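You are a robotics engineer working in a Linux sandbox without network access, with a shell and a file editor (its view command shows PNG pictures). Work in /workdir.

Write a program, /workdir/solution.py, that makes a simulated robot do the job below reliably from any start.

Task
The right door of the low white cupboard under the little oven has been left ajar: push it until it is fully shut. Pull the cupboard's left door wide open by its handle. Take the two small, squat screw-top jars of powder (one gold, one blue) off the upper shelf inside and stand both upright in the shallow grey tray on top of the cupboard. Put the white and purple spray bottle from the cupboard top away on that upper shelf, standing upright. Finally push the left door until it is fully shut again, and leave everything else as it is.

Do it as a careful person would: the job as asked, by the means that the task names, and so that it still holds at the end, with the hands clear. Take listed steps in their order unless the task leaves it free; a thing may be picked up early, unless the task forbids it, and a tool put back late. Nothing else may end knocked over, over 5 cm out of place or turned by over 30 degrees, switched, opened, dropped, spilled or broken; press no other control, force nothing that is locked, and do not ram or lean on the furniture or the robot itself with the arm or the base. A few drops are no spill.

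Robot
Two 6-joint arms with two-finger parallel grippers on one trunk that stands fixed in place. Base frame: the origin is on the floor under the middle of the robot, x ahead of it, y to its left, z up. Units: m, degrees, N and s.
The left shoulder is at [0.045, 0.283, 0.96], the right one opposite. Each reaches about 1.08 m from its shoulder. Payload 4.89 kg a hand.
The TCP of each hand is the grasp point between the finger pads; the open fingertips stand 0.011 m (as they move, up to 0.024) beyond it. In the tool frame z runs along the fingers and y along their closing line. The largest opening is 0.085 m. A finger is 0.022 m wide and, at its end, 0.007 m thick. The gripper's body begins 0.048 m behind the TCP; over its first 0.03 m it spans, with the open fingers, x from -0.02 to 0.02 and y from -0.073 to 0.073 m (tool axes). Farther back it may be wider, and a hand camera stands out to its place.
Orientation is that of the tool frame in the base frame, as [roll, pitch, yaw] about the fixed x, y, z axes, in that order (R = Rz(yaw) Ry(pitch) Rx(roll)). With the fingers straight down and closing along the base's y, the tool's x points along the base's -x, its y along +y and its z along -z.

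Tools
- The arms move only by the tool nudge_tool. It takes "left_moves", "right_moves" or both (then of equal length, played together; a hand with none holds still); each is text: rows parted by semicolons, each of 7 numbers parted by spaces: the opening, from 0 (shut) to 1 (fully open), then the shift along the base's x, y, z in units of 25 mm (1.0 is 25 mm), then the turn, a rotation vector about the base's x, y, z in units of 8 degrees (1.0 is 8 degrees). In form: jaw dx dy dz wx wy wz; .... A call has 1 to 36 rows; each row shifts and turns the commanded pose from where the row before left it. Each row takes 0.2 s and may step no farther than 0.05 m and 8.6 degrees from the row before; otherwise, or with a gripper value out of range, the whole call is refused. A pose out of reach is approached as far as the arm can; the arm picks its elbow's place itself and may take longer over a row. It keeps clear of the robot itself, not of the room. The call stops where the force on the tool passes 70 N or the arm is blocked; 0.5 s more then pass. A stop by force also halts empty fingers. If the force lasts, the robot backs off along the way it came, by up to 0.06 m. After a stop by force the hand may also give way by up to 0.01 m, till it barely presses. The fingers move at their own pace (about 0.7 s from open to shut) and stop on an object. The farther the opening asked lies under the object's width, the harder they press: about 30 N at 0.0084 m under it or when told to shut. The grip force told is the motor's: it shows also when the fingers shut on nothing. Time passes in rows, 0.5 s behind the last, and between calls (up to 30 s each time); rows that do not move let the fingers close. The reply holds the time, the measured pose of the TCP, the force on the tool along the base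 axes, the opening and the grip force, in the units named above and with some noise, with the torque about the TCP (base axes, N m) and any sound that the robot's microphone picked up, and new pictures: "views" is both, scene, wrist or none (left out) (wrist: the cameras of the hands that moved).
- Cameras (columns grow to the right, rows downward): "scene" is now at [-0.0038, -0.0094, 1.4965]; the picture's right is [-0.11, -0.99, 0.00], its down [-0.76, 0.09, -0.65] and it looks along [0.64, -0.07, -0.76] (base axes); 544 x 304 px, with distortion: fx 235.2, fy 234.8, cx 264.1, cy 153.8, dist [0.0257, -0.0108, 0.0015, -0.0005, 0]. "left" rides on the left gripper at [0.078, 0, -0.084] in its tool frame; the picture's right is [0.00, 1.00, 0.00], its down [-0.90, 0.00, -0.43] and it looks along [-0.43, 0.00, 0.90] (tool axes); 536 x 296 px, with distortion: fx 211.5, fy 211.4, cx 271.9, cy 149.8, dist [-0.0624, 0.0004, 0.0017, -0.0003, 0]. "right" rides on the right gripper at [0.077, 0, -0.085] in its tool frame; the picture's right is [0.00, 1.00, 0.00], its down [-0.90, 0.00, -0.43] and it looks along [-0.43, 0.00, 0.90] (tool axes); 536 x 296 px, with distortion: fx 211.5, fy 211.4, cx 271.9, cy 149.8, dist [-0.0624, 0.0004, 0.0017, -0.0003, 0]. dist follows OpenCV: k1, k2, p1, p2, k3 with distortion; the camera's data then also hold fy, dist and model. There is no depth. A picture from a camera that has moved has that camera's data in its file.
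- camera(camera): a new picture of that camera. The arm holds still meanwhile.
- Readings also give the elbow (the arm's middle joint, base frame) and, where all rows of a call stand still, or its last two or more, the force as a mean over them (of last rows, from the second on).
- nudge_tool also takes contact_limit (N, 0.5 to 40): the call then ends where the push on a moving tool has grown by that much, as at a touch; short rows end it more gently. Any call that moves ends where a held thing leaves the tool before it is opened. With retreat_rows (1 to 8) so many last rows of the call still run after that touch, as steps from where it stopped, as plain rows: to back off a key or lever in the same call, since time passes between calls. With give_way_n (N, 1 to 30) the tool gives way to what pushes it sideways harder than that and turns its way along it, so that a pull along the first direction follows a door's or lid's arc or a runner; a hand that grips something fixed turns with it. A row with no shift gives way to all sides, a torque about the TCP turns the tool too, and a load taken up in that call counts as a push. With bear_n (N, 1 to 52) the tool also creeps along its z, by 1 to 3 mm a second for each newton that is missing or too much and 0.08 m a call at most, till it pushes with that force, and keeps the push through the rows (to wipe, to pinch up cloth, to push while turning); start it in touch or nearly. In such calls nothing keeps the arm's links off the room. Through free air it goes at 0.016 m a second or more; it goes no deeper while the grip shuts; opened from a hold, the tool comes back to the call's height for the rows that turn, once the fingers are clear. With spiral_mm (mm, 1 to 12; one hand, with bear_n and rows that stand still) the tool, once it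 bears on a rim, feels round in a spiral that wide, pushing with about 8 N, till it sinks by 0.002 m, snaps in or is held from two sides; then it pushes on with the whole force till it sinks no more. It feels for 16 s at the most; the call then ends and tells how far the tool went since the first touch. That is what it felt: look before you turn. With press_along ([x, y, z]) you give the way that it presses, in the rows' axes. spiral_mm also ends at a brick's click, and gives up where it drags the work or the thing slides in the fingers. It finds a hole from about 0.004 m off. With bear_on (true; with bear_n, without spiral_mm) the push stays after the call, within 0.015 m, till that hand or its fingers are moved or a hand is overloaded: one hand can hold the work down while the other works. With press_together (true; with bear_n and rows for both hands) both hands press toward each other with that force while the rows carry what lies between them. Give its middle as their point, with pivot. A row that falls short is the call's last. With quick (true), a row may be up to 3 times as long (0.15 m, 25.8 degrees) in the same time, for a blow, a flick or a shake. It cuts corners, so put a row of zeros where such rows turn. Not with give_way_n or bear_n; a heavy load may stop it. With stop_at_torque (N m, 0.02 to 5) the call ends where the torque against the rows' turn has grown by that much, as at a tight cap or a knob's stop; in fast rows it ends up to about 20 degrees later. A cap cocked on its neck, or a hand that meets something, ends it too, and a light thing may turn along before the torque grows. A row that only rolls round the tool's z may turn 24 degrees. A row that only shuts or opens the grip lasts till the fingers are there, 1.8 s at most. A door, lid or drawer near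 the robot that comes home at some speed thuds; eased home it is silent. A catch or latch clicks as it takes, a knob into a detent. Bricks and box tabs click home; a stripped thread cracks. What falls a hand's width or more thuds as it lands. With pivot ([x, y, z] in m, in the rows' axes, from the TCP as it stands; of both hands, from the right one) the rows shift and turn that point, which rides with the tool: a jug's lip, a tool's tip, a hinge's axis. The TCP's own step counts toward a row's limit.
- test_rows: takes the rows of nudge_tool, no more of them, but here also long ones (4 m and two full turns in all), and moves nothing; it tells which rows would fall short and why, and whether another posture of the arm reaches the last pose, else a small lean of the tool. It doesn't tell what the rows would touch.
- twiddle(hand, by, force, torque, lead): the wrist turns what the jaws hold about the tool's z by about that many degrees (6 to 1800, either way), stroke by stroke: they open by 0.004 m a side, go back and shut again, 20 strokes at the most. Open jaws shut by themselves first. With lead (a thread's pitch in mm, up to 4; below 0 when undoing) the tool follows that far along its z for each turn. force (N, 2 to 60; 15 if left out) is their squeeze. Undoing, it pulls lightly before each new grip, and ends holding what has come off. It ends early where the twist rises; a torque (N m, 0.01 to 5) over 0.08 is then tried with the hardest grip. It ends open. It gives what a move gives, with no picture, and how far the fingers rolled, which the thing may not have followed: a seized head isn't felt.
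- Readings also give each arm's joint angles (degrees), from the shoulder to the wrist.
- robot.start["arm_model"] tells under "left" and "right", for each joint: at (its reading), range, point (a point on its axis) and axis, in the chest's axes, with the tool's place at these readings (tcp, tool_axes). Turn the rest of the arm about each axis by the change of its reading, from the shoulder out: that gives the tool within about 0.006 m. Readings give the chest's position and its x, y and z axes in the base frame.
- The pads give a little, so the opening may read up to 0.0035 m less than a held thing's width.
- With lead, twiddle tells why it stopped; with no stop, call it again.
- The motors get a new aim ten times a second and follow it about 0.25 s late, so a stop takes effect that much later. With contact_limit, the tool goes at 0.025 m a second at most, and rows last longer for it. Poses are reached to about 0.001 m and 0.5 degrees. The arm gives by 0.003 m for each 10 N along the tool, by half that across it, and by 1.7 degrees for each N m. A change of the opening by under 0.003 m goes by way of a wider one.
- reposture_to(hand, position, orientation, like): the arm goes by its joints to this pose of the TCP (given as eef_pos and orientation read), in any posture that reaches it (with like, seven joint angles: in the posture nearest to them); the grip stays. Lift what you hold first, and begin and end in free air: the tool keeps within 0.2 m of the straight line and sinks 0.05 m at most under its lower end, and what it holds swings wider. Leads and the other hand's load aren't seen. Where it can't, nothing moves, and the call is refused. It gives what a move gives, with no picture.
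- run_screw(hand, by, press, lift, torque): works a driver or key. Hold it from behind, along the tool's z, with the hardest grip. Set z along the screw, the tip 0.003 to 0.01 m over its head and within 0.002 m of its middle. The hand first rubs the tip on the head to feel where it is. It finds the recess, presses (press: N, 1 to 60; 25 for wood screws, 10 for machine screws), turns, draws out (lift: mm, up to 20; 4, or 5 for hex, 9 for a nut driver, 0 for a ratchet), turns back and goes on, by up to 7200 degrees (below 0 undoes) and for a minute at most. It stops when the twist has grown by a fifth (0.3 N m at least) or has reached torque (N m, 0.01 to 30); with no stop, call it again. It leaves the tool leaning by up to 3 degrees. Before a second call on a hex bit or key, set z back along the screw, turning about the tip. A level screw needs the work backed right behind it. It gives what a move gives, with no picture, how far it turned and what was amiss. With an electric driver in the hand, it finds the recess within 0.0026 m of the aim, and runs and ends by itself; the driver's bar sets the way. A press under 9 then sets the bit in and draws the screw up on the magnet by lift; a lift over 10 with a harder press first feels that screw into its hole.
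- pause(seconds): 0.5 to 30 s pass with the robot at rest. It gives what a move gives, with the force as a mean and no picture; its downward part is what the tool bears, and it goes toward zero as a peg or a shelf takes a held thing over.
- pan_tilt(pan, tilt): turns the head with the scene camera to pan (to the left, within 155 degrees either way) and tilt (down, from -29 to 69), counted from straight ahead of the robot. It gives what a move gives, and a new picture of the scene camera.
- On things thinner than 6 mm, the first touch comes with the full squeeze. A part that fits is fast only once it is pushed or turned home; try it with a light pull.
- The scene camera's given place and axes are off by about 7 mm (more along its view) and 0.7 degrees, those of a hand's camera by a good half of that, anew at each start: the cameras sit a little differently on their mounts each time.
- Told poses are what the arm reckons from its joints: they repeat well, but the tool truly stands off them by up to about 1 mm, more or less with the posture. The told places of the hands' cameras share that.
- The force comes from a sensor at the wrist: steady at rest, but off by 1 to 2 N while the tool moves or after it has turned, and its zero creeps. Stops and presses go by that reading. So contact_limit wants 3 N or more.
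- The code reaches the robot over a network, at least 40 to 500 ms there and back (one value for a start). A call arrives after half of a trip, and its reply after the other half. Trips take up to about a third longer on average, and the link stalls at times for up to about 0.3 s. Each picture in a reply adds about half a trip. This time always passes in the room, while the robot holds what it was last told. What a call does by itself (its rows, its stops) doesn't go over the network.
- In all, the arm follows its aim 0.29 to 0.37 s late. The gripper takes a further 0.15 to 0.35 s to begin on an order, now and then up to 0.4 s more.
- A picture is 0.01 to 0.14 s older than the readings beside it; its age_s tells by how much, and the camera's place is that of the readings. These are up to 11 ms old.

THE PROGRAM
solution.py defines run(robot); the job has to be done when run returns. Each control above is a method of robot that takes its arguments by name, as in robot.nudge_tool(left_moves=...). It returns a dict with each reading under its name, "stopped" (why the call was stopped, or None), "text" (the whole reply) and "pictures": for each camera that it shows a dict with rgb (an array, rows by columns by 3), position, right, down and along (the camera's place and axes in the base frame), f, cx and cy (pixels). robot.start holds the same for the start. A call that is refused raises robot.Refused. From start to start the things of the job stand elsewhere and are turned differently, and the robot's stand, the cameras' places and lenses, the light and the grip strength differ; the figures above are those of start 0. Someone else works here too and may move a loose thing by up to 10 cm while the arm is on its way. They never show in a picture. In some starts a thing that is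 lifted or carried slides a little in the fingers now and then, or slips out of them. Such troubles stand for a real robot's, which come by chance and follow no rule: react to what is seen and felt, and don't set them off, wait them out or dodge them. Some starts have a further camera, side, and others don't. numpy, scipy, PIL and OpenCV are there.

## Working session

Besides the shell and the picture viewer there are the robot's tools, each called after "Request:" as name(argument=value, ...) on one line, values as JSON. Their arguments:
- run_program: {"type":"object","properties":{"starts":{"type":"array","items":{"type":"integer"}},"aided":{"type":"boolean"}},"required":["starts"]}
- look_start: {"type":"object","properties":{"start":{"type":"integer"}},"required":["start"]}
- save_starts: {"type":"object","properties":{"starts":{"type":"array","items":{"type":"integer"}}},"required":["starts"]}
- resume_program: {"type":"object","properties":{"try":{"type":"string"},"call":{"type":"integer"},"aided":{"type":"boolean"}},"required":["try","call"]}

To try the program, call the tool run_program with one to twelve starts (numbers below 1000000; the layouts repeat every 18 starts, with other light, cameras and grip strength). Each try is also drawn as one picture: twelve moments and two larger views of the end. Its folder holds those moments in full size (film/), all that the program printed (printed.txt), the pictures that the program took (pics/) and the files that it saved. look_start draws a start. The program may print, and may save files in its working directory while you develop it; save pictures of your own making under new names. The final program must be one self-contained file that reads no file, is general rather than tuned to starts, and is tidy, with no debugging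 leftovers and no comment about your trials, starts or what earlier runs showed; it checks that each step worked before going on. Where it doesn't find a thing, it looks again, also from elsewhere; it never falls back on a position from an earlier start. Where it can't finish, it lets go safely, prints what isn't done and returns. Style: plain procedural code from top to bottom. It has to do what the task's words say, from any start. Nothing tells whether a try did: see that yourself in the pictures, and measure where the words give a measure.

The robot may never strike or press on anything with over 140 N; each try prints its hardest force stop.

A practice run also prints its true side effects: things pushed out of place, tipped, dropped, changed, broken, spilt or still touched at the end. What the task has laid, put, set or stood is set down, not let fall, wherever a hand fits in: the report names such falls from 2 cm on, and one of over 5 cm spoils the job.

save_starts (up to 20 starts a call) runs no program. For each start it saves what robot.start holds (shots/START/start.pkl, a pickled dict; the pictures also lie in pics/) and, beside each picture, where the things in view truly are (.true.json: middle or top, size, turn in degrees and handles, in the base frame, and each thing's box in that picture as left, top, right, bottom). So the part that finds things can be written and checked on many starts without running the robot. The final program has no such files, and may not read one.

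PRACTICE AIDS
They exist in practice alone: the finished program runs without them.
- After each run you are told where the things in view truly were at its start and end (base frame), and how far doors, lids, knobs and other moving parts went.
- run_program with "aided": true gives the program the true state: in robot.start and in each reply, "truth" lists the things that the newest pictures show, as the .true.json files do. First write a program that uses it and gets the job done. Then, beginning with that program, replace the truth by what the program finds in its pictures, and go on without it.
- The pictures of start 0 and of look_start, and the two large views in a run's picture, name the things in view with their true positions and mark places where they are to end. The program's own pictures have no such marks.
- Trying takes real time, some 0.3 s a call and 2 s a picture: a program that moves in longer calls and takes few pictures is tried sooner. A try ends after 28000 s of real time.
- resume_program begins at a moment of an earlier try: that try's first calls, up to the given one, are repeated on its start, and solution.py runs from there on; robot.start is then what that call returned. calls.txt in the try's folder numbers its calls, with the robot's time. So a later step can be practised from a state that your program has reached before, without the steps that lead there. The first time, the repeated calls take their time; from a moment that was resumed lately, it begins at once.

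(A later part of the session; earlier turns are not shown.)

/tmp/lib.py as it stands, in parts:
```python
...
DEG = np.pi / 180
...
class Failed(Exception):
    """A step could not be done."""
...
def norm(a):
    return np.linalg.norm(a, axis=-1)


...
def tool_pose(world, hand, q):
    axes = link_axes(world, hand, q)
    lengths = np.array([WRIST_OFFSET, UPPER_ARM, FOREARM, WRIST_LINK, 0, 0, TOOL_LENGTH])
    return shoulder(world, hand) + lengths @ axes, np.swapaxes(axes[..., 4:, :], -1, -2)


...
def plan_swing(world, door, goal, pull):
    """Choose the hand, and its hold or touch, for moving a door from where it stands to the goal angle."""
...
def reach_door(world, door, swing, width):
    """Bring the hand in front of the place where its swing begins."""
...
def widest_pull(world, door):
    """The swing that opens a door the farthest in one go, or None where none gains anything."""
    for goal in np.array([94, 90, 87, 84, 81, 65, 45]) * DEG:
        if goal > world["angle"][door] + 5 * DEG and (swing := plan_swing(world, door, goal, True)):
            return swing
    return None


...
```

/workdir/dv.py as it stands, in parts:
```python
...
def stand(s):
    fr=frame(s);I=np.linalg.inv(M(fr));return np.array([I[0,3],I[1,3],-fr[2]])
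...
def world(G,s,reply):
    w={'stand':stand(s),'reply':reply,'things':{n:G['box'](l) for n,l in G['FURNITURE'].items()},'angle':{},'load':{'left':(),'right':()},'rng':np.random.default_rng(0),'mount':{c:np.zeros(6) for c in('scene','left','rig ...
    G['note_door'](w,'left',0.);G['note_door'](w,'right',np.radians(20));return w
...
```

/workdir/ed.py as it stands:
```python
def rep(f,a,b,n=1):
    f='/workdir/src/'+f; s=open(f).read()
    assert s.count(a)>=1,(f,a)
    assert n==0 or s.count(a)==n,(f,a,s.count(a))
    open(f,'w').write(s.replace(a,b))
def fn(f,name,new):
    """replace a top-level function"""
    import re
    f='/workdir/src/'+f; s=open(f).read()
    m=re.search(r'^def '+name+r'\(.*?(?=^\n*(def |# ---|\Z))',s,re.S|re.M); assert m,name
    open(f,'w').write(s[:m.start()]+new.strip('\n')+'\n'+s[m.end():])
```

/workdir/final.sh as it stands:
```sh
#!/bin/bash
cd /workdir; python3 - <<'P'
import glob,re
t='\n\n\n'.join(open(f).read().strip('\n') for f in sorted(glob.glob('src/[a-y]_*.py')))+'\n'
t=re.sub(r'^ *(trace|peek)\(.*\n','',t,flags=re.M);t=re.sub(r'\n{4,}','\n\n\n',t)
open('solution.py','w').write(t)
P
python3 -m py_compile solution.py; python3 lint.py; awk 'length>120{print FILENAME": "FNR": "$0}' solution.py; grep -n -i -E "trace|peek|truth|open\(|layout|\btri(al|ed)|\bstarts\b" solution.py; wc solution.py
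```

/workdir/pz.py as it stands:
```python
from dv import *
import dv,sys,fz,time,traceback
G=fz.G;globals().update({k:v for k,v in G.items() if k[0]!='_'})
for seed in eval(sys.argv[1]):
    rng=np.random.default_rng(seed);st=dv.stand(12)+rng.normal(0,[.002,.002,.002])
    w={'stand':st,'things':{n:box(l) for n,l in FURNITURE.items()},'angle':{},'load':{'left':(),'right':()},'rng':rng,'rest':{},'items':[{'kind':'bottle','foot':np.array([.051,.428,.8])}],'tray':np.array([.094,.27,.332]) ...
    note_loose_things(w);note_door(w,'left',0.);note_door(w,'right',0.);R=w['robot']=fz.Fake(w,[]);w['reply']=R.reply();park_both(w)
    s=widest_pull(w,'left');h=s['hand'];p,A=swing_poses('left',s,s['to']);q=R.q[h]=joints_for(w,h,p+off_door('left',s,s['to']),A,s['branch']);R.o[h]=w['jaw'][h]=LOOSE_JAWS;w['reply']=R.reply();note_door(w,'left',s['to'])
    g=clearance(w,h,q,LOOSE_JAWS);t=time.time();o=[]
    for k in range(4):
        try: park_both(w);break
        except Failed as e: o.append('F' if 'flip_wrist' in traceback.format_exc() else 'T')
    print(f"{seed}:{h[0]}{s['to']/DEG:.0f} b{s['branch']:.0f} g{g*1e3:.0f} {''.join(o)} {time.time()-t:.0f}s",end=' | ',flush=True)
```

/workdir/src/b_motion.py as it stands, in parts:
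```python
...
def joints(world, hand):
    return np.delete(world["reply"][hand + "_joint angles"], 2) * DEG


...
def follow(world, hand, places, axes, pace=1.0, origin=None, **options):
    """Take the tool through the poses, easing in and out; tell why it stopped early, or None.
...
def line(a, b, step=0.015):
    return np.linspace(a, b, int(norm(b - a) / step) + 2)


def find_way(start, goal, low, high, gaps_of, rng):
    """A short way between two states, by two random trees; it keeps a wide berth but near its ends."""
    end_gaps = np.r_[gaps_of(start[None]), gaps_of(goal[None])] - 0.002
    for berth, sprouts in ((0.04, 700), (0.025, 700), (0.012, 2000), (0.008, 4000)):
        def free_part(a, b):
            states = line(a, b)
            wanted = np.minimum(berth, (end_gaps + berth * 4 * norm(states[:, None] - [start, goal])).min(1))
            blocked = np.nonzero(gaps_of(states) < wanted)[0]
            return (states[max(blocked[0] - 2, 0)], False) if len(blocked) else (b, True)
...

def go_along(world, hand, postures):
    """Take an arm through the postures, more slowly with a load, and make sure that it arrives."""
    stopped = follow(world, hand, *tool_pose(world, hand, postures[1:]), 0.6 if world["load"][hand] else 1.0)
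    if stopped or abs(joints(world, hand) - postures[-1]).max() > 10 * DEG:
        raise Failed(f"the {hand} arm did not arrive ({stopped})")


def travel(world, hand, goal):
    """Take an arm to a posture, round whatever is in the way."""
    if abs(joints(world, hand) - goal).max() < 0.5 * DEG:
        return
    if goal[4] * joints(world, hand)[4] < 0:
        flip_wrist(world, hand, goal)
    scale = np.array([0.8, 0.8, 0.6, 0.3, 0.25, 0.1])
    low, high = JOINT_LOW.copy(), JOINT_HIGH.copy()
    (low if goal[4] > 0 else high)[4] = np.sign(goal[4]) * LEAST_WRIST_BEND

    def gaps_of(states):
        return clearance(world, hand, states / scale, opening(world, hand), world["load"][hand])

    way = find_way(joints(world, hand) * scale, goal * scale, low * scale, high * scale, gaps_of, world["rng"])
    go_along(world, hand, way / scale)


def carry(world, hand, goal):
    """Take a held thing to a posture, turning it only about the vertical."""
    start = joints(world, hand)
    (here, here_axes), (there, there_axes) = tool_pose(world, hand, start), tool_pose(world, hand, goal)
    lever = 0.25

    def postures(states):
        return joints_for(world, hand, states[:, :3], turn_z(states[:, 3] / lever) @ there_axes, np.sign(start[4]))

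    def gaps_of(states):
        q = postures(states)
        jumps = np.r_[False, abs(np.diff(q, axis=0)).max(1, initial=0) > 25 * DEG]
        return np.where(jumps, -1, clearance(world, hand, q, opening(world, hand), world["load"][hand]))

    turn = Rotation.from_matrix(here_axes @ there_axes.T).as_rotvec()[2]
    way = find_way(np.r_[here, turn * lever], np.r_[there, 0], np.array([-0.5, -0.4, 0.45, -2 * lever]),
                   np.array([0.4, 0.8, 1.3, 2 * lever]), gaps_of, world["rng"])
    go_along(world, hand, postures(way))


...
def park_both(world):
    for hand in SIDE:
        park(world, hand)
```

```bash
cd /workdir; python3 - <<'E'
from ed import *
fn('b_motion.py','find_way','''def join_trees(start, goal, low, high, free_part, sprouts, rng):
    """Grow a random tree from each end until they meet; the corners of the way through both, or None."""
    trees = [[start]], [[goal]]
    for sprout in range(sprouts):
        first = sprout % 2
        aim, own, tips = rng.uniform(low, high), trees[first], {}
        if sprout % 4 < 2:
            aim += rng.uniform() * (own[0][0] - aim)
        else:  # short shoots get through narrow gaps
            aim = own[rng.integers(len(own) // 2, len(own))][-1] + rng.normal(0, 0.08, len(aim))
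        for side in (first, 1 - first):
            branch = trees[side][np.argmin(norm(np.array([each[-1] for each in trees[side]]) - aim))]
            aim, joined = free_part(branch[-1], aim)
            tips[side] = branch + [aim]
            if norm(aim - branch[-1]) > 0:
                trees[side].append(tips[side])
        if joined:
            return tips[0] + tips[1][-2::-1]
    return None


def find_way(start, goal, low, high, gaps_of, rng):
    """A short way between two states, and the berth that it keeps everywhere but near its ends."""
    end_gaps = np.r_[gaps_of(start[None]), gaps_of(goal[None])] - 0.002
    for berth, sprouts in ((0.04, 700), (0.025, 700), (0.012, 2000), (0.008, 4000)):
        def free_part(a, b):
            states = line(a, b)
            wanted = np.minimum(berth, (end_gaps + berth * 4 * norm(states[:, None] - [start, goal])).min(1))
            blocked = np.nonzero(gaps_of(states) < wanted)[0]
            return (states[max(blocked[0] - 2, 0)], False) if len(blocked) else (b, True)

        if free_part(start, goal)[1]:
            return line(start, goal), berth
        corners = join_trees(start, goal, low, high, free_part, sprouts, rng)
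        if corners is None:
            continue
        way = np.vstack([line(a, b)[:-1] for a, b in zip(corners, corners[1:])] + [goal])
        for _ in range(200):
            i, j = np.sort(np.clip(rng.integers(-8, len(way) + 8, 2), 0, len(way) - 1))
            if j - i > 2 and free_part(way[i], way[j])[1]:
                way = np.vstack([way[:i], line(way[i], way[j]), way[j + 1:]])
        return way, berth
    raise Failed("the arm finds no free way")
''')
fn('b_motion.py','go_along','''def go_along(world, hand, postures, berth=0.04):
    """Take an arm through the postures, more slowly with a load or a narrow berth, and make sure that it arrives."""
    pace = min(0.6 if world["load"][hand] else 1.0, 40 * berth)
    stopped = follow(world, hand, *tool_pose(world, hand, postures[1:]), pace)
    if stopped or abs(joints(world, hand) - postures[-1]).max() > 10 * DEG:
        raise Failed(f"the {hand} arm did not arrive ({stopped})")
''')
rep('b_motion.py','''    way = find_way(joints(world, hand) * scale, goal * scale, low * scale, high * scale, gaps_of, world["rng"])
    go_along(world, hand, way / scale)''','''    way, berth = find_way(joints(world, hand) * scale, goal * scale, low * scale, high * scale, gaps_of, world["rng"])
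    go_along(world, hand, way / scale, berth)''')
rep('b_motion.py','''    way = find_way(np.r_[here, turn * lever], np.r_[there, 0], np.array([-0.5, -0.4, 0.45, -2 * lever]),
                   np.array([0.4, 0.8, 1.3, 2 * lever]), gaps_of, world["rng"])
    go_along(world, hand, postures(way))''','''    way, berth = find_way(np.r_[here, turn * lever], np.r_[there, 0], np.array([-0.5, -0.4, 0.45, -2 * lever]),
                          np.array([0.4, 0.8, 1.3, 2 * lever]), gaps_of, world["rng"])
    go_along(world, hand, postures(way), berth)''')
s=open('pz.py').read()
s=s.replace("dv.stand(12)","dv.stand(12 if seed<100 else seed%18)").replace("    s=widest_pull(w,'left');","    s=widest_pull(w,'left');reach_door(w,'left',s,.04);")
s=s.replace("    print(f\"{seed}:","""    try:
        s2=plan_swing(w,'left',0.,False);reach_door(w,'left',s2,0);park_both(w)
    except Exception as e: o.append('P'+str(e))
    if o or time.time()-t>25: print(f\"{seed}:""");open('pz.py','w').write(s+"print('end')\n")
E
./final.sh; export OMP_NUM_THREADS=1 OPENBLAS_NUM_THREADS=1; (python3 pz.py '[*range(0,24,2),*range(108,144,2)]'; python3 fz.py 'range(162,180,2)'; python3 fz.py 'range(252,270,2)'; echo end) > /tmp/f1 2>&1 & (python3 pz.py '[*range(1,24,2),*range(109,144,2)]'; python3 fz.py 'range(163,180,2)'; python3 fz.py 'range(253,270,2)'; echo end) >/tmp/f2 2>&1; wait; cat /tmp/f1 /tmp/f2
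```

```text
 1489 10079 77272 solution.py
Still running in the background as job /tmp/bash_jobs.1000/a4d59eae14d0 (pid 6418).
```

```bash
cat /tmp/f1 /tmp/f2
```

```text
2:l90 b-1 g9  28s | end
end
end
end
```

Request:
run_program(starts=[3000,3018,3036,3003,3004,3006,3007,3008,3009,3011,3014,3016])

```text
start 3000: the program ran to its end; ended at 571 s after 145 calls; force stops 0; side effects: none; picture: runs/023_start3000/film.png
truly, at the start (base frame, m): right cupboard door middle [0.574, -0.465, 0.441], turned to 20.0 degrees (shut 0.0, open 108.0); left cupboard door middle [0.651, -0.006, 0.441], turned to 0.0 degrees (shut 0.0, open 108.0); drying tray middle [0.736, 0.04, 0.811], turned 19.0 degrees; mould release spray middle [0.693, 0.197, 0.87], turned 15.0 degrees; spray button middle [0.693, 0.197, 0.954], slid to -0.0 (shut 0.0, open 0.007); clay oven door middle [0.752, -0.401, 0.943], turned to -0.0 degrees (shut 0.0, open 88.0); degasser vent valve middle [0.844, 0.468, 1.046], turned to 90.0 degrees (shut 0.0, open 90.0); cordless glue gun middle [0.403, 0.445, 0.766], turned -70.0 degrees; glue gun trigger middle [0.41, 0.453, 0.766], turned to -0.0 degrees (shut 0.0, open 20.0); degasser door middle [0.848, 0.557, 0.889], turned to 0.0 degrees (shut 0.0, open 105.0)
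truly, at the end (base frame, m): right cupboard door middle [0.651, -0.454, 0.441], turned to -0.0 degrees (shut 0.0, open 108.0); left cupboard door middle [0.651, -0.006, 0.441], turned to -0.0 degrees (shut 0.0, open 108.0); jar of gold mica middle [0.769, 0.05, 0.825], turned -85.0 degrees; drying tray middle [0.736, 0.04, 0.811], turned 19.0 degrees; jar of blue mica middle [0.704, 0.027, 0.825], turned -96.0 degrees; mould release spray middle [0.744, -0.011, 0.519], turned 3.0 degrees
truly, parts that move: right cupboard door turns from 0 (shut) to 108 (open) degrees: 20 at the start, 0 to 20 on the way, -0 at the end; left cupboard door turns from 0 (shut) to 108 (open) degrees: 0 at the start, 0 to 90 on the way, -0 at the end; spray button slides from 0 (shut) to 7 (open) mm: -0 at the start, -0 to -0 on the way, -0 at the end; clay oven door turns from 0 (shut) to 88 (open) degrees: -0 at the start, -0 to -0 on the way, -0 at the end; degasser vent valve turns from 0 (shut) to 90 (open) degrees: 90 at the start, 90 to 90 on the way, 90 at the end; glue gun trigger turns from 0 (shut) to 20 (open) degrees: -0 at the start, -0 to -0 on the way, -0 at the end; degasser door turns from 0 (shut) to 105 (open) degrees: 0 at the start, 0 to 0 on the way, 0 at the end; clay oven timer dial turns from 0 (shut) to 270 (open) degrees: 0 at the start, 0 to 0 on the way, 0 at the end
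Done.

start 3018: the program ran to its end; ended at 555 s after 140 calls; force stops 0; side effects: none; picture: runs/023_start3018/film.png
truly, at the start (base frame, m): right cupboard door middle [0.574, -0.465, 0.441], turned to 20.0 degrees (shut 0.0, open 108.0); left cupboard door middle [0.651, -0.006, 0.441], turned to 0.0 degrees (shut 0.0, open 108.0); drying tray middle [0.736, 0.04, 0.811], turned 19.0 degrees; mould release spray middle [0.693, 0.197, 0.87], turned 15.0 degrees; clay oven door middle [0.752, -0.401, 0.943], turned to -0.0 degrees (shut 0.0, open 88.0); spray button middle [0.693, 0.197, 0.954], slid to -0.0 (shut 0.0, open 0.007); clay oven temperature dial middle [0.738, -0.621, 0.992], turned to 0.0 degrees (shut 0.0, open 270.0); clay oven timer dial middle [0.738, -0.621, 0.894], turned to 0.0 degrees (shut 0.0, open 270.0); cordless glue gun middle [0.403, 0.445, 0.766], turned -70.0 degrees; degasser vent valve middle [0.844, 0.468, 1.046], turned to 90.0 degrees (shut 0.0, open 90.0); glue gun trigger middle [0.41, 0.453, 0.766], turned to -0.0 degrees (shut 0.0, open 20.0)
truly, at the end (base frame, m): right cupboard door middle [0.651, -0.454, 0.441], turned to -0.0 degrees (shut 0.0, open 108.0); left cupboard door middle [0.651, -0.006, 0.441], turned to -0.0 degrees (shut 0.0, open 108.0); jar of gold mica middle [0.769, 0.051, 0.825], turned -84.0 degrees; drying tray middle [0.736, 0.04, 0.811], turned 19.0 degrees; jar of blue mica middle [0.697, 0.034, 0.825], turned -86.0 degrees; mould release spray middle [0.745, -0.01, 0.519], turned -1.0 degrees
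truly, parts that move: right cupboard door turns from 0 (shut) to 108 (open) degrees: 20 at the start, 0 to 20 on the way, -0 at the end; left cupboard door turns from 0 (shut) to 108 (open) degrees: 0 at the start, 0 to 96.1 on the way, -0 at the end; clay oven door turns from 0 (shut) to 88 (open) degrees: -0 at the start, -0 to -0 on the way, -0 at the end; spray button slides from 0 (shut) to 7 (open) mm: -0 at the start, -0 to -0 on the way, -0 at the end; clay oven temperature dial turns from 0 (shut) to 270 (open) degrees: 0 at the start, 0 to 0 on the way, 0 at the end; clay oven timer dial turns from 0 (shut) to 270 (open) degrees: 0 at the start, 0 to 0 on the way, 0 at the end; degasser vent valve turns from 0 (shut) to 90 (open) degrees: 90 at the start, 90 to 90 on the way, 90 at the end; glue gun trigger turns from 0 (shut) to 20 (open) degrees: -0 at the start, -0 to -0 on the way, -0 at the end
Done.

start 3036: the program ran to its end; ended at 597 s after 143 calls; force stops 0; side effects: none; picture: runs/023_start3036/film.png
truly, at the start (base frame, m): right cupboard door middle [0.574, -0.465, 0.441], turned to 20.0 degrees (shut 0.0, open 108.0); left cupboard door middle [0.651, -0.006, 0.441], turned to 0.0 degrees (shut 0.0, open 108.0); drying tray middle [0.736, 0.04, 0.811], turned 19.0 degrees; mould release spray middle [0.693, 0.197, 0.87], turned 15.0 degrees; spray button middle [0.693, 0.197, 0.954], slid to -0.0 (shut 0.0, open 0.007); clay oven door middle [0.752, -0.401, 0.943], turned to -0.0 degrees (shut 0.0, open 88.0); clay oven temperature dial middle [0.737, -0.622, 0.992], turned to 0.0 degrees (shut 0.0, open 270.0); clay oven timer dial middle [0.737, -0.622, 0.894], turned to 0.0 degrees (shut 0.0, open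 270.0); cordless glue gun middle [0.403, 0.445, 0.766], turned -70.0 degrees; glue gun trigger middle [0.41, 0.453, 0.766], turned to -0.0 degrees (shut 0.0, open 20.0)
truly, at the end (base frame, m): right cupboard door middle [0.651, -0.454, 0.441], turned to -0.0 degrees (shut 0.0, open 108.0); left cupboard door middle [0.651, -0.006, 0.441], turned to -0.0 degrees (shut 0.0, open 108.0); jar of gold mica middle [0.767, 0.05, 0.825], turned -84.0 degrees; drying tray middle [0.736, 0.04, 0.811], turned 19.0 degrees; jar of blue mica middle [0.696, 0.031, 0.825], turned -88.0 degrees; mould release spray middle [0.745, -0.009, 0.519], turned -2.0 degrees
truly, parts that move: right cupboard door turns from 0 (shut) to 108 (open) degrees: 20 at the start, 0 to 20 on the way, -0 at the end; left cupboard door turns from 0 (shut) to 108 (open) degrees: 0 at the start, 0 to 95.5 on the way, -0 at the end; spray button slides from 0 (shut) to 7 (open) mm: -0 at the start, -0 to -0 on the way, -0 at the end; clay oven door turns from 0 (shut) to 88 (open) degrees: -0 at the start, -0 to -0 on the way, -0 at the end; clay oven temperature dial turns from 0 (shut) to 270 (open) degrees: 0 at the start, 0 to 0 on the way, 0 at the end; clay oven timer dial turns from 0 (shut) to 270 (open) degrees: 0 at the start, 0 to 0 on the way, 0 at the end; glue gun trigger turns from 0 (shut) to 20 (open) degrees: -0 at the start, -0 to -0 on the way, -0 at the end; top steel cabinet drawer slides from 0 (shut) to 315 (open) mm: 0 at the start, 0 to 0 on the way, 0 at the end
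Done.

start 3003: the program ran to its end; ended at 442 s after 122 calls; force stops 0; side effects: none; picture: runs/023_start3003/film.png
truly, at the start (base frame, m): right cupboard door middle [0.774, -0.165, 0.441], turned to 20.0 degrees (shut 0.0, open 108.0); left cupboard door middle [0.851, 0.294, 0.441], turned to 0.0 degrees (shut 0.0, open 108.0); drying tray middle [1.051, 0.241, 0.811], turned 29.0 degrees; mould release spray middle [1.113, 0.405, 0.87], turned 69.0 degrees; top cupboard shelf top [1.099, 0.07, 0.449], turned -90.0 degrees; clay oven door middle [0.952, -0.101, 0.943], turned to -0.0 degrees (shut 0.0, open 88.0); cordless glue gun middle [0.603, 0.745, 0.766], turned -70.0 degrees; glue gun trigger middle [0.61, 0.753, 0.766], turned to -0.0 degrees (shut 0.0, open 20.0)
truly, at the end (base frame, m): right cupboard door middle [0.851, -0.154, 0.441], turned to -0.0 degrees (shut 0.0, open 108.0); left cupboard door middle [0.851, 0.294, 0.441], turned to -0.0 degrees (shut 0.0, open 108.0); drying tray middle [1.051, 0.241, 0.811], turned 29.0 degrees; jar of blue mica middle [1.02, 0.223, 0.825], turned -96.0 degrees; mould release spray middle [0.966, 0.29, 0.519], turned 62.0 degrees; top cupboard shelf top [1.099, 0.07, 0.449], turned -90.0 degrees
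truly, parts that move: right cupboard door turns from 0 (shut) to 108 (open) degrees: 20 at the start, 0 to 20 on the way, -0 at the end; left cupboard door turns from 0 (shut) to 108 (open) degrees: 0 at the start, 0 to 94.2 on the way, -0 at the end; clay oven door turns from 0 (shut) to 88 (open) degrees: -0 at the start, -0 to -0 on the way, -0 at the end; glue gun trigger turns from 0 (shut) to 20 (open) degrees: -0 at the start, -0 to -0 on the way, -0 at the end; spray button slides from 0 (shut) to 7 (open) mm: -0 at the start, -0 to -0 on the way, -0 at the end; clay oven timer dial turns from 0 (shut) to 270 (open) degrees: 0 at the start, 0 to 0 on the way, 0 at the end; clay oven temperature dial turns from 0 (shut) to 270 (open) degrees: 0 at the start, 0 to 0 on the way, 0 at the end; top steel cabinet drawer slides from 0 (shut) to 315 (open) mm: 0 at the start, 0 to 0 on the way, 0 at the end
Done.

start 3004: the program ran to its end; ended at 550 s after 153 calls; force stops 0; side effects: none; picture: runs/023_start3004/film.png
truly, at the start (base frame, m): right cupboard door middle [0.624, -0.415, 0.441], turned to 20.0 degrees (shut 0.0, open 108.0); left cupboard door middle [0.701, 0.044, 0.441], turned to 0.0 degrees (shut 0.0, open 108.0); drying tray middle [1.042, 0.046, 0.811], turned -102.0 degrees; mould release spray middle [0.776, 0.222, 0.87], turned 15.0 degrees; clay oven door middle [0.802, -0.351, 0.943], turned to -0.0 degrees (shut 0.0, open 88.0); spray button middle [0.776, 0.222, 0.954], slid to -0.0 (shut 0.0, open 0.007); clay oven temperature dial middle [0.788, -0.572, 0.992], turned to 0.0 degrees (shut 0.0, open 270.0); clay oven timer dial middle [0.788, -0.572, 0.894], turned to 0.0 degrees (shut 0.0, open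 270.0); cordless glue gun middle [0.453, 0.495, 0.766], turned -70.0 degrees
truly, at the end (base frame, m): right cupboard door middle [0.701, -0.404, 0.441], turned to -0.0 degrees (shut 0.0, open 108.0); left cupboard door middle [0.701, 0.044, 0.441], turned to -0.0 degrees (shut 0.0, open 108.0); jar of gold mica middle [1.052, 0.078, 0.825], turned -114.0 degrees; drying tray middle [1.042, 0.046, 0.811], turned -102.0 degrees; jar of blue mica middle [1.038, 0.01, 0.825], turned -151.0 degrees; mould release spray middle [0.792, 0.038, 0.519], turned 8.0 degrees; top cupboard shelf top [0.949, -0.18, 0.449], turned -90.0 degrees
truly, parts that move: right cupboard door turns from 0 (shut) to 108 (open) degrees: 20 at the start, 0 to 20 on the way, -0 at the end; left cupboard door turns from 0 (shut) to 108 (open) degrees: 0 at the start, 0 to 95.2 on the way, -0 at the end; clay oven door turns from 0 (shut) to 88 (open) degrees: -0 at the start, -0 to -0 on the way, -0 at the end; spray button slides from 0 (shut) to 7 (open) mm: -0 at the start, -0 to -0 on the way, -0 at the end; clay oven temperature dial turns from 0 (shut) to 270 (open) degrees: 0 at the start, 0 to 0 on the way, 0 at the end; clay oven timer dial turns from 0 (shut) to 270 (open) degrees: 0 at the start, 0 to 0 on the way, 0 at the end; glue gun trigger turns from 0 (shut) to 20 (open) degrees: -0 at the start, -0 to -0 on the way, -0 at the end; top steel cabinet drawer slides from 0 (shut) to 315 (open) mm: 0 at the start, 0 to 0 on the way, 0 at the end
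Done.

start 3006: the program ran to its end; ended at 540 s after 154 calls; force stops 0; side effects: none; picture: runs/023_start3006/film.png
truly, at the start (base frame, m): right cupboard door middle [0.674, -0.365, 0.441], turned to 20.0 degrees (shut 0.0, open 108.0); left cupboard door middle [0.751, 0.094, 0.441], turned to 0.0 degrees (shut 0.0, open 108.0); drying tray middle [0.986, 0.245, 0.811], turned -103.0 degrees; mould release spray middle [0.8, 0.236, 0.87], turned 46.0 degrees; top cupboard shelf top [0.999, -0.13, 0.449], turned -90.0 degrees; spray button middle [0.8, 0.236, 0.954], slid to -0.0 (shut 0.0, open 0.007); clay oven door middle [0.852, -0.301, 0.943], turned to -0.0 degrees (shut 0.0, open 88.0); cordless glue gun middle [0.503, 0.545, 0.766], turned -70.0 degrees; glue gun trigger middle [0.51, 0.553, 0.766], turned to -0.0 degrees (shut 0.0, open 20.0)
truly, at the end (base frame, m): right cupboard door middle [0.751, -0.354, 0.441], turned to -0.0 degrees (shut 0.0, open 108.0); left cupboard door middle [0.751, 0.094, 0.441], turned to -0.0 degrees (shut 0.0, open 108.0); jar of gold mica middle [0.997, 0.29, 0.825], turned -60.0 degrees; drying tray middle [0.986, 0.245, 0.811], turned -103.0 degrees; jar of blue mica middle [0.978, 0.21, 0.825], turned -108.0 degrees; mould release spray middle [0.841, 0.089, 0.519], turned 38.0 degrees; top cupboard shelf top [0.999, -0.13, 0.449], turned -90.0 degrees
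truly, parts that move: right cupboard door turns from 0 (shut) to 108 (open) degrees: 20 at the start, 0 to 20 on the way, -0 at the end; left cupboard door turns from 0 (shut) to 108 (open) degrees: 0 at the start, 0 to 95.2 on the way, -0 at the end; spray button slides from 0 (shut) to 7 (open) mm: -0 at the start, -0 to -0 on the way, -0 at the end; clay oven door turns from 0 (shut) to 88 (open) degrees: -0 at the start, -0 to -0 on the way, -0 at the end; glue gun trigger turns from 0 (shut) to 20 (open) degrees: -0 at the start, -0 to -0 on the way, -0 at the end; clay oven timer dial turns from 0 (shut) to 270 (open) degrees: 0 at the start, 0 to 0 on the way, 0 at the end; clay oven temperature dial turns from 0 (shut) to 270 (open) degrees: 0 at the start, 0 to 0 on the way, 0 at the end; top steel cabinet drawer slides from 0 (shut) to 315 (open) mm: 0 at the start, 0 to 0 on the way, 0 at the end
Done.

start 3007: the program ran to its end; ended at 526 s after 146 calls; force stops 0; side effects: none; picture: runs/023_start3007/film.png
truly, at the start (base frame, m): right cupboard door middle [0.724, -0.215, 0.441], turned to 20.0 degrees (shut 0.0, open 108.0); left cupboard door middle [0.801, 0.244, 0.441], turned to 0.0 degrees (shut 0.0, open 108.0); drying tray middle [1.118, 0.31, 0.811], turned 22.0 degrees; mould release spray middle [0.948, 0.235, 0.87], turned 173.0 degrees; top cupboard shelf top [1.049, 0.02, 0.449], turned -90.0 degrees; clay oven door middle [0.902, -0.152, 0.943], turned to -0.0 degrees (shut 0.0, open 88.0); spray button middle [0.948, 0.235, 0.954], slid to -0.0 (shut 0.0, open 0.007); cordless glue gun middle [0.553, 0.695, 0.766], turned -70.0 degrees; glue gun trigger middle [0.56, 0.703, 0.766], turned to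 -0.0 degrees (shut 0.0, open 20.0); degasser vent valve middle [0.994, 0.717, 1.046], turned to 90.0 degrees (shut 0.0, open 90.0)
truly, at the end (base frame, m): right cupboard door middle [0.801, -0.204, 0.441], turned to -0.0 degrees (shut 0.0, open 108.0); left cupboard door middle [0.801, 0.244, 0.441], turned to -0.0 degrees (shut 0.0, open 108.0); drying tray middle [1.118, 0.31, 0.811], turned 22.0 degrees; mould release spray middle [0.918, 0.24, 0.519], turned 173.0 degrees; top cupboard shelf top [1.049, 0.02, 0.449], turned -90.0 degrees
truly, parts that move: right cupboard door turns from 0 (shut) to 108 (open) degrees: 20 at the start, 0 to 20 on the way, -0 at the end; left cupboard door turns from 0 (shut) to 108 (open) degrees: 0 at the start, 0 to 94.2 on the way, -0 at the end; clay oven door turns from 0 (shut) to 88 (open) degrees: -0 at the start, -0 to -0 on the way, -0 at the end; spray button slides from 0 (shut) to 7 (open) mm: -0 at the start, -0 to -0 on the way, -0 at the end; glue gun trigger turns from 0 (shut) to 20 (open) degrees: -0 at the start, -0 to -0 on the way, -0 at the end; degasser vent valve turns from 0 (shut) to 90 (open) degrees: 90 at the start, 90 to 90 on the way, 90 at the end; clay oven timer dial turns from 0 (shut) to 270 (open) degrees: 0 at the start, 0 to 0 on the way, 0 at the end; clay oven temperature dial turns from 0 (shut) to 270 (open) degrees: 0 at the start, 0 to 0 on the way, 0 at the end
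Done.

start 3008: the program ran to its end; ended at 518 s after 137 calls; force stops 0; side effects: none; picture: runs/023_start3008/film.png
truly, at the start (base frame, m): right cupboard door middle [0.805, 0.501, 0.441], turned to 20.0 degrees (shut 0.0, open 108.0); left cupboard door middle [0.535, 0.88, 0.441], turned to 0.0 degrees (shut 0.0, open 108.0); drying tray middle [0.671, 0.947, 0.811], turned 101.0 degrees; mould release spray middle [0.59, 1.082, 0.87], turned 176.0 degrees
truly, at the end (base frame, m): right cupboard door middle [0.852, 0.563, 0.441], turned to -0.0 degrees (shut 0.0, open 108.0); left cupboard door middle [0.535, 0.88, 0.441], turned to -0.0 degrees (shut 0.0, open 108.0); jar of gold mica middle [0.667, 0.983, 0.825], turned -40.0 degrees; drying tray middle [0.671, 0.947, 0.811], turned 101.0 degrees; jar of blue mica middle [0.678, 0.913, 0.825], turned -52.0 degrees; mould release spray middle [0.62, 0.959, 0.519], turned 169.0 degrees; top cupboard shelf top [0.869, 0.897, 0.449], turned -45.0 degrees
truly, parts that move: right cupboard door turns from 0 (shut) to 108 (open) degrees: 20 at the start, 0 to 20 on the way, -0 at the end; left cupboard door turns from 0 (shut) to 108 (open) degrees: 0 at the start, 0 to 94.4 on the way, -0 at the end; spray button slides from 0 (shut) to 7 (open) mm: -0 at the start, -0 to -0 on the way, -0 at the end; clay oven door turns from 0 (shut) to 88 (open) degrees: -0 at the start, -0 to -0 on the way, -0 at the end; clay oven timer dial turns from 0 (shut) to 270 (open) degrees: 0 at the start, 0 to 0 on the way, 0 at the end; clay oven temperature dial turns from 0 (shut) to 270 (open) degrees: 0 at the start, 0 to 0 on the way, 0 at the end; glue gun trigger turns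 from 0 (shut) to 20 (open) degrees: -0 at the start, -0 to -0 on the way, -0 at the end; top steel cabinet drawer slides from 0 (shut) to 315 (open) mm: 0 at the start, 0 to 0 on the way, 0 at the end
Done.

start 3009: the program ran to its end; ended at 487 s after 131 calls; force stops 0; side effects: none; picture: runs/023_start3009/film.png
truly, at the start (base frame, m): right cupboard door middle [0.724, -0.715, 0.441], turned to 20.0 degrees (shut 0.0, open 108.0); left cupboard door middle [0.801, -0.256, 0.441], turned to 0.0 degrees (shut 0.0, open 108.0); drying tray middle [1.112, -0.326, 0.811], turned -1.0 degrees; mould release spray middle [0.987, -0.066, 0.87], turned 45.0 degrees; top cupboard shelf top [1.049, -0.48, 0.449], turned -90.0 degrees; cordless glue gun middle [0.553, 0.195, 0.766], turned -70.0 degrees; glue gun trigger middle [0.56, 0.203, 0.766], turned to -0.0 degrees (shut 0.0, open 20.0)
truly, at the end (base frame, m): right cupboard door middle [0.801, -0.704, 0.441], turned to -0.0 degrees (shut 0.0, open 108.0); left cupboard door middle [0.801, -0.256, 0.441], turned to -0.0 degrees (shut 0.0, open 108.0); jar of gold mica middle [1.068, -0.326, 0.825], turned -84.0 degrees; drying tray middle [1.112, -0.326, 0.811], turned -1.0 degrees; mould release spray middle [0.894, -0.198, 0.519], turned 39.0 degrees
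truly, parts that move: right cupboard door turns from 0 (shut) to 108 (open) degrees: 20 at the start, 0 to 20 on the way, -0 at the end; left cupboard door turns from 0 (shut) to 108 (open) degrees: 0 at the start, 0 to 94 on the way, -0 at the end; glue gun trigger turns from 0 (shut) to 20 (open) degrees: -0 at the start, -0 to -0 on the way, -0 at the end; spray button slides from 0 (shut) to 7 (open) mm: -0 at the start, -0 to -0 on the way, -0 at the end; clay oven door turns from 0 (shut) to 88 (open) degrees: -0 at the start, -0 to -0 on the way, -0 at the end; clay oven timer dial turns from 0 (shut) to 270 (open) degrees: 0 at the start, 0 to 0 on the way, 0 at the end; clay oven temperature dial turns from 0 (shut) to 270 (open) degrees: 0 at the start, 0 to 0 on the way, 0 at the end; top steel cabinet drawer slides from 0 (shut) to 315 (open) mm: 0 at the start, 0 to 0 on the way, 0 at the end
Done.

start 3011: the program ran to its end; ended at 545 s after 131 calls; force stops 0; side effects: none; picture: runs/023_start3011/film.png
truly, at the start (base frame, m): right cupboard door middle [0.624, -0.115, 0.441], turned to 20.0 degrees (shut 0.0, open 108.0); left cupboard door middle [0.701, 0.344, 0.441], turned to 0.0 degrees (shut 0.0, open 108.0); drying tray middle [0.969, 0.361, 0.811], turned -106.0 degrees; mould release spray middle [0.913, 0.517, 0.87], turned 104.0 degrees; top cupboard shelf top [0.949, 0.12, 0.449], turned -90.0 degrees; clay oven door middle [0.802, -0.051, 0.943], turned to -0.0 degrees (shut 0.0, open 88.0); clay oven temperature dial middle [0.788, -0.271, 0.992], turned to 0.0 degrees (shut 0.0, open 270.0); clay oven timer dial middle [0.788, -0.271, 0.894], turned to 0.0 degrees (shut 0.0, open 270.0); cordless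 glue gun middle [0.453, 0.795, 0.766], turned -70.0 degrees; glue gun trigger middle [0.46, 0.803, 0.766], turned to -0.0 degrees (shut 0.0, open 20.0)
truly, at the end (base frame, m): right cupboard door middle [0.701, -0.104, 0.441], turned to -0.0 degrees (shut 0.0, open 108.0); left cupboard door middle [0.701, 0.344, 0.441], turned to -0.0 degrees (shut 0.0, open 108.0); jar of gold mica middle [0.978, 0.397, 0.825], turned -82.0 degrees; drying tray middle [0.969, 0.361, 0.811], turned -106.0 degrees; jar of blue mica middle [0.959, 0.33, 0.825], turned -96.0 degrees; mould release spray middle [0.818, 0.34, 0.519], turned 81.0 degrees; top cupboard shelf top [0.949, 0.12, 0.449], turned -90.0 degrees
truly, parts that move: right cupboard door turns from 0 (shut) to 108 (open) degrees: 20 at the start, 0 to 20 on the way, -0 at the end; left cupboard door turns from 0 (shut) to 108 (open) degrees: 0 at the start, 0 to 94.6 on the way, -0 at the end; clay oven door turns from 0 (shut) to 88 (open) degrees: -0 at the start, -0 to -0 on the way, -0 at the end; clay oven temperature dial turns from 0 (shut) to 270 (open) degrees: 0 at the start, 0 to 0 on the way, 0 at the end; clay oven timer dial turns from 0 (shut) to 270 (open) degrees: 0 at the start, 0 to 0 on the way, 0 at the end; glue gun trigger turns from 0 (shut) to 20 (open) degrees: -0 at the start, -0 to -0 on the way, -0 at the end; spray button slides from 0 (shut) to 7 (open) mm: -0 at the start, -0 to -0 on the way, -0 at the end; top steel cabinet drawer slides from 0 (shut) to 315 (open) mm: 0 at the start, 0 to 0 on the way, 0 at the end
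Done.

start 3014: the program ran to its end; ended at 492 s after 134 calls; force stops 0; side effects: none; picture: runs/023_start3014/film.png
truly, at the start (base frame, m): right cupboard door middle [0.624, -0.365, 0.441], turned to 20.0 degrees (shut 0.0, open 108.0); left cupboard door middle [0.701, 0.094, 0.441], turned to 0.0 degrees (shut 0.0, open 108.0); drying tray middle [0.905, 0.032, 0.811], turned -36.0 degrees; mould release spray middle [0.783, 0.189, 0.87], turned 129.0 degrees; clay oven door middle [0.802, -0.301, 0.943], turned to -0.0 degrees (shut 0.0, open 88.0); spray button middle [0.783, 0.189, 0.954], slid to -0.0 (shut 0.0, open 0.007); clay oven temperature dial middle [0.788, -0.522, 0.992], turned to 0.0 degrees (shut 0.0, open 270.0); clay oven timer dial middle [0.788, -0.522, 0.894], turned to 0.0 degrees (shut 0.0, open 270.0)
truly, at the end (base frame, m): right cupboard door middle [0.701, -0.354, 0.441], turned to -0.0 degrees (shut 0.0, open 108.0); left cupboard door middle [0.701, 0.094, 0.441], turned to -0.0 degrees (shut 0.0, open 108.0); jar of gold mica middle [0.924, 0.02, 0.825], turned -83.0 degrees; drying tray middle [0.905, 0.032, 0.811], turned -36.0 degrees; jar of blue mica middle [0.874, 0.055, 0.825], turned -100.0 degrees; mould release spray middle [0.791, 0.09, 0.519], turned 124.0 degrees; top cupboard shelf top [0.949, -0.13, 0.449], turned -90.0 degrees
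truly, parts that move: right cupboard door turns from 0 (shut) to 108 (open) degrees: 20 at the start, 0 to 20 on the way, -0 at the end; left cupboard door turns from 0 (shut) to 108 (open) degrees: 0 at the start, 0 to 95.3 on the way, -0 at the end; clay oven door turns from 0 (shut) to 88 (open) degrees: -0 at the start, -0 to -0 on the way, -0 at the end; spray button slides from 0 (shut) to 7 (open) mm: -0 at the start, -0 to -0 on the way, -0 at the end; clay oven temperature dial turns from 0 (shut) to 270 (open) degrees: 0 at the start, 0 to 0 on the way, 0 at the end; clay oven timer dial turns from 0 (shut) to 270 (open) degrees: 0 at the start, 0 to 0 on the way, 0 at the end; glue gun trigger turns from 0 (shut) to 20 (open) degrees: -0 at the start, -0 to -0 on the way, -0 at the end; top steel cabinet drawer slides from 0 (shut) to 315 (open) mm: 0 at the start, 0 to 0 on the way, 0 at the end
Done.

start 3016: the program ran to its end; ended at 526 s after 145 calls; force stops 0; side effects: none; picture: runs/023_start3016/film.png
truly, at the start (base frame, m): right cupboard door middle [0.774, -0.565, 0.441], turned to 20.0 degrees (shut 0.0, open 108.0); left cupboard door middle [0.851, -0.106, 0.441], turned to 0.0 degrees (shut 0.0, open 108.0); drying tray middle [1.04, -0.209, 0.811], turned -66.0 degrees; mould release spray middle [1.088, 0.006, 0.87], turned 35.0 degrees; top cupboard shelf top [1.099, -0.33, 0.449], turned -90.0 degrees
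truly, at the end (base frame, m): right cupboard door middle [0.851, -0.554, 0.441], turned to -0.0 degrees (shut 0.0, open 108.0); left cupboard door middle [0.851, -0.106, 0.441], turned to -0.0 degrees (shut 0.0, open 108.0); jar of gold mica middle [1.054, -0.237, 0.825], turned -102.0 degrees; drying tray middle [1.04, -0.209, 0.811], turned -66.0 degrees; jar of blue mica middle [1.025, -0.172, 0.825], turned -102.0 degrees; mould release spray middle [0.943, -0.107, 0.519], turned 29.0 degrees
truly, parts that move: right cupboard door turns from 0 (shut) to 108 (open) degrees: 20 at the start, 0 to 20 on the way, -0 at the end; left cupboard door turns from 0 (shut) to 108 (open) degrees: 0 at the start, 0 to 93.9 on the way, -0 at the end; spray button slides from 0 (shut) to 7 (open) mm: -0 at the start, -0 to -0 on the way, -0 at the end; clay oven door turns from 0 (shut) to 88 (open) degrees: -0 at the start, -0 to -0 on the way, -0 at the end; clay oven timer dial turns from 0 (shut) to 270 (open) degrees: 0 at the start, 0 to 0 on the way, 0 at the end; clay oven temperature dial turns from 0 (shut) to 270 (open) degrees: 0 at the start, 0 to 0 on the way, 0 at the end; glue gun trigger turns from 0 (shut) to 20 (open) degrees: -0 at the start, -0 to -0 on the way, -0 at the end; top steel cabinet drawer slides from 0 (shut) to 315 (open) mm: 0 at the start, 0 to 0 on the way, 0 at the end
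Done.
```

```bash
cd /workdir && ls && ls runs | tail -15 && cat fv.py && cat dv.py && wc solution.py
```

```text
__pycache__
build.sh
cache
cal.py
dv.py
dz.py
ed.py
ev.py
final.sh
fv.py
fz.py
gaps.py
lint.py
mk.py
mont.py
pics
pv.py
pz.py
runs
sc.py
shots
solution.py
src
start0
t1.py
t10.py
t11.py
t12.py
t13.py
t14.py
t2.py
t3.py
t4.py
t5.py
t6.py
t7.py
t8.py
t9.py
tab.py
v
022_start2031
022_start2032
022_start2033
023_start3000
023_start3003
023_start3004
023_start3006
023_start3007
023_start3008
023_start3009
023_start3011
023_start3014
023_start3016
023_start3018
023_start3036
from dv import *
import sys,os
A=[]
for d in sorted(glob.glob('runs/'+sys.argv[1])):
    P=sorted(glob.glob(d+'/pics/*.png'));N=[(int(os.path.basename(p)[:3]),'scene' in p) for p in P]
    k=[i for i in range(3,len(P)-1) if not N[i][1] and N[i-1][1] and N[i][0]-N[i-1][0]==1 and not N[i+1][1]]
    h=[i for i in range(len(P)) if not N[i][1]]
    for j,i in enumerate((k[0],k[-1],k[-1]+1,h[-2],h[-1])):
        im=cv2.resize(load(P[i])['rgb'][:,130:410],None,fx=.5,fy=.5,interpolation=cv2.INTER_AREA)
        if not j: cv2.putText(im,d.split('start')[1],(2,14),0,.5,(255,255,0),2)
        A.append(im)
save('v/a.png',grid(A,10))
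"""dev helpers (not part of the solution)"""
import json,glob,pickle,numpy as np,cv2
def truth(s):
    T={}
    for f in glob.glob(f'shots/{s}/pics/*.true.json'):
        for t in json.load(open(f))['things']: T[t['name']]=t
    return T
def frame(s):
    T=truth(s%18); a=np.array(T['left cupboard door']['pivot'][:2]); b=np.array(T['right cupboard door']['pivot'][:2])
    d=a-b; yaw=np.arctan2(-d[0],d[1]); c=(a+b)/2
    return np.array([c[0],c[1],yaw])
def M(fr):
    c,s=np.cos(fr[2]),np.sin(fr[2]); return np.array([[c,-s,0,fr[0]],[s,c,0,fr[1]],[0,0,1,0],[0,0,0,1]])
def load(path):
    p=json.load(open(path[:-4]+'.json')); p={k:(np.array(v,float) if isinstance(v,list) else v) for k,v in p.items()}
    p['rgb']=cv2.imread(path)[:,:,::-1].copy(); return p
def toroom(p,fr):
    T=np.linalg.inv(M(fr)); q=dict(p); q['position']=T[:3,:3]@p['position']+T[:3,3]
    for k in('right','down','along'): q[k]=T[:3,:3]@p[k]
    return q
def proj(p,X):
    X=np.asarray(X,float)-p['position']; z=X@p['along']; x=X@p['right']/z; y=X@p['down']/z
    k1,k2,p1,p2,k3=p.get('dist',np.zeros(5)); r=x*x+y*y; g=1+k1*r+k2*r*r
    u=x*g+2*p1*x*y+p2*(r+2*x*x); v=y*g+p1*(r+2*y*y)+2*p2*x*y
    return np.stack([p['f']*u+p['cx'],p.get('fy',p['f'])*v+p['cy']],-1),(z>0.02)&(r<3.2)
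def ray(p,uv):
    K=np.array([[p['f'],0,p['cx']],[0,p.get('fy',p['f']),p['cy']],[0,0,1]])
    n=cv2.undistortPointsIter(np.array(uv,float).reshape(-1,1,2),K,np.array(p.get('dist',np.zeros(5)),float),None,None,(3,50,1e-9)).reshape(-1,2)
    d=n[:,:1]*p['right']+n[:,1:]*p['down']+p['along']; return d/np.linalg.norm(d,axis=1,keepdims=True)
def hit(p,uv,val,ax=2):
    d=ray(p,uv); return p['position']+d*((val-p['position'][ax])/d[:,ax])[:,None]
def tri(obs):
    A=np.zeros((3,3));b=np.zeros(3)
    for p,uv in obs:
        d=ray(p,uv)[0];P=np.eye(3)-np.outer(d,d);A+=P;b+=P@p['position']
    X=np.linalg.solve(A,b);return X,[np.round(proj(p,X)[0]-uv,1) for p,uv in obs]
def boxedges(b):
    x0,x1,y0,y1,z0,z1=b;E=[]
    for y in(y0,y1):
        for z in(z0,z1):E.append(((x0,y,z),(x1,y,z)))
    for x in(x0,x1):
        for z in(z0,z1):E.append(((x,y0,z),(x,y1,z)))
        for y in(y0,y1):E.append(((x,y,z0),(x,y,z1)))
    return E
def draw(p,edges,sc=2,col=(255,0,0),im=None):
    if im is None: im=cv2.resize(p['rgb'],None,fx=sc,fy=sc,interpolation=cv2.INTER_CUBIC)
    for a,b in edges:
        uv,ok=proj(p,np.linspace(a,b,40));uv=((uv+.5)*sc-.5)*16
        for i in range(39):
            if ok[i] and ok[i+1] and abs(uv[i:i+2]).max()<1e6: cv2.line(im,tuple(uv[i].astype(int)),tuple(uv[i+1].astype(int)),col,1,cv2.LINE_AA,4)
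    return im
def save(n,im): cv2.imwrite(n,np.ascontiguousarray(im[:,:,::-1]))
def grid(ims,cols):
    h=max(i.shape[0] for i in ims);w=max(i.shape[1] for i in ims);G=np.zeros((h*((len(ims)+cols-1)//cols),w*cols,3),np.uint8)
    for k,i in enumerate(ims):G[k//cols*h:k//cols*h+i.shape[0],k%cols*w:k%cols*w+i.shape[1]]=i
    return G
np.set_printoptions(precision=4,suppress=True,linewidth=170)
def lib():
    G={'trace':lambda *a:None}
    t=''.join(open(f).read() for f in sorted(glob.glob('/workdir/src/[a-y]_*.py')));open('/tmp/lib.py','w').write(t)
    exec(compile(t,'/tmp/lib.py','exec'),G); return G
def stand(s):
    fr=frame(s);I=np.linalg.inv(M(fr));return np.array([I[0,3],I[1,3],-fr[2]])
def log(run):
    return pickle.load(open(glob.glob(f'/workdir/runs/{run}/log.pkl')[-1],'rb'))
def things(r):
    t=r.get('truth',[]);t=t if isinstance(t,list) else t['things'];return {x['name']:x for x in t}
def world(G,s,reply):
    w={'stand':stand(s),'reply':reply,'things':{n:G['box'](l) for n,l in G['FURNITURE'].items()},'angle':{},'load':{'left':(),'right':()},'rng':np.random.default_rng(0),'mount':{c:np.zeros(6) for c in('scene','left','right','side')},'views':[],'items':[],'rest':{}}
    G['note_door'](w,'left',0.);G['note_door'](w,'right',np.radians(20));return w
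def views(G,run):
    """yield (index, caller, world, view, truth) for each logged picture, with the true stand and door angles"""
    L=log(run);s=int(run.split('start')[1]);w=world(G,s,L[0][2]);T={}
    for i,(n,k,r,nm) in enumerate(L):
        if 'left_joint angles' in r: w['reply']=r
        T.update(things(r))
        for d in('left','right'):
            if d+' cupboard door' in T: a=T[d+' cupboard door']['now'];G['note_door'](w,d,np.radians(a)*(a>.3))
        for c,p in (r.get('pictures') or {}).items(): yield i,nm,w,G['make_view'](w,c,p),T
def room(s,c):
    st=stand(s);a,b=np.cos(st[2]),np.sin(st[2]);return np.array([a*c[0]-b*c[1]+st[0],b*c[0]+a*c[1]+st[1],c[2]])
def show(v,sc=1): return cv2.resize(np.clip(v['rgb']*170,0,255).astype(np.uint8),None,fx=sc,fy=sc,interpolation=cv2.INTER_CUBIC)
NAMES={'mould release spray':'bottle','jar of gold mica':'jar','jar of blue mica':'jar'}
def cached(G,pat='*'):
    """yield (id, caller, world with true items/tray, view)"""
    for f in sorted(glob.glob(f'/workdir/cache/{pat}.pkl')):
        st,mount,out=pickle.load(open(f,'rb'));R=lambda c:G['turn_z'](st[2])@c+[st[0],st[1],0]
        for i,nm,v,T,th,ang,rep,now in out:
            w={'stand':st,'mount':mount,'things':th,'angle':ang,'reply':rep,'load':{'left':(),'right':()},'T':T,'R':R}
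            w['items']=[{'kind':k,'axis':G['UP'],'foot':np.r_[R(T[n]['centre'])[:2],T[n]['foot_top_z'][0]],'now':n in now} for n,k in NAMES.items() if n in T]
            t=T['drying tray'];w['tray']=np.r_[R(t['centre'])[:2],np.radians(t['yaw'])+st[2]]
            yield f"{f.split('/')[-1][:-4]}:{i}",nm,w,dict(v,rgb=v['rgb'].astype(np.float32),rays=rays(v))

_R={}
def rays(v):
    k=v['lens'].tobytes()
    if k not in _R:
        if len(_R)>8: _R.clear()
        px=np.indices(v['rgb'].shape[:2],float)[::-1].transpose(1,2,0).reshape(-1,1,2);f=cv2.undistortPointsIter(px,v['lens'],v['dist'],None,None,(cv2.TERM_CRITERIA_COUNT,20,0))[:,0]
        f=np.c_[f,np.ones(len(f))];_R[k]=(f/np.linalg.norm(f,axis=1)[:,None]).reshape(v['rgb'].shape).astype(np.float32)
    return _R[k]
 1489 10079 77272 solution.py
```

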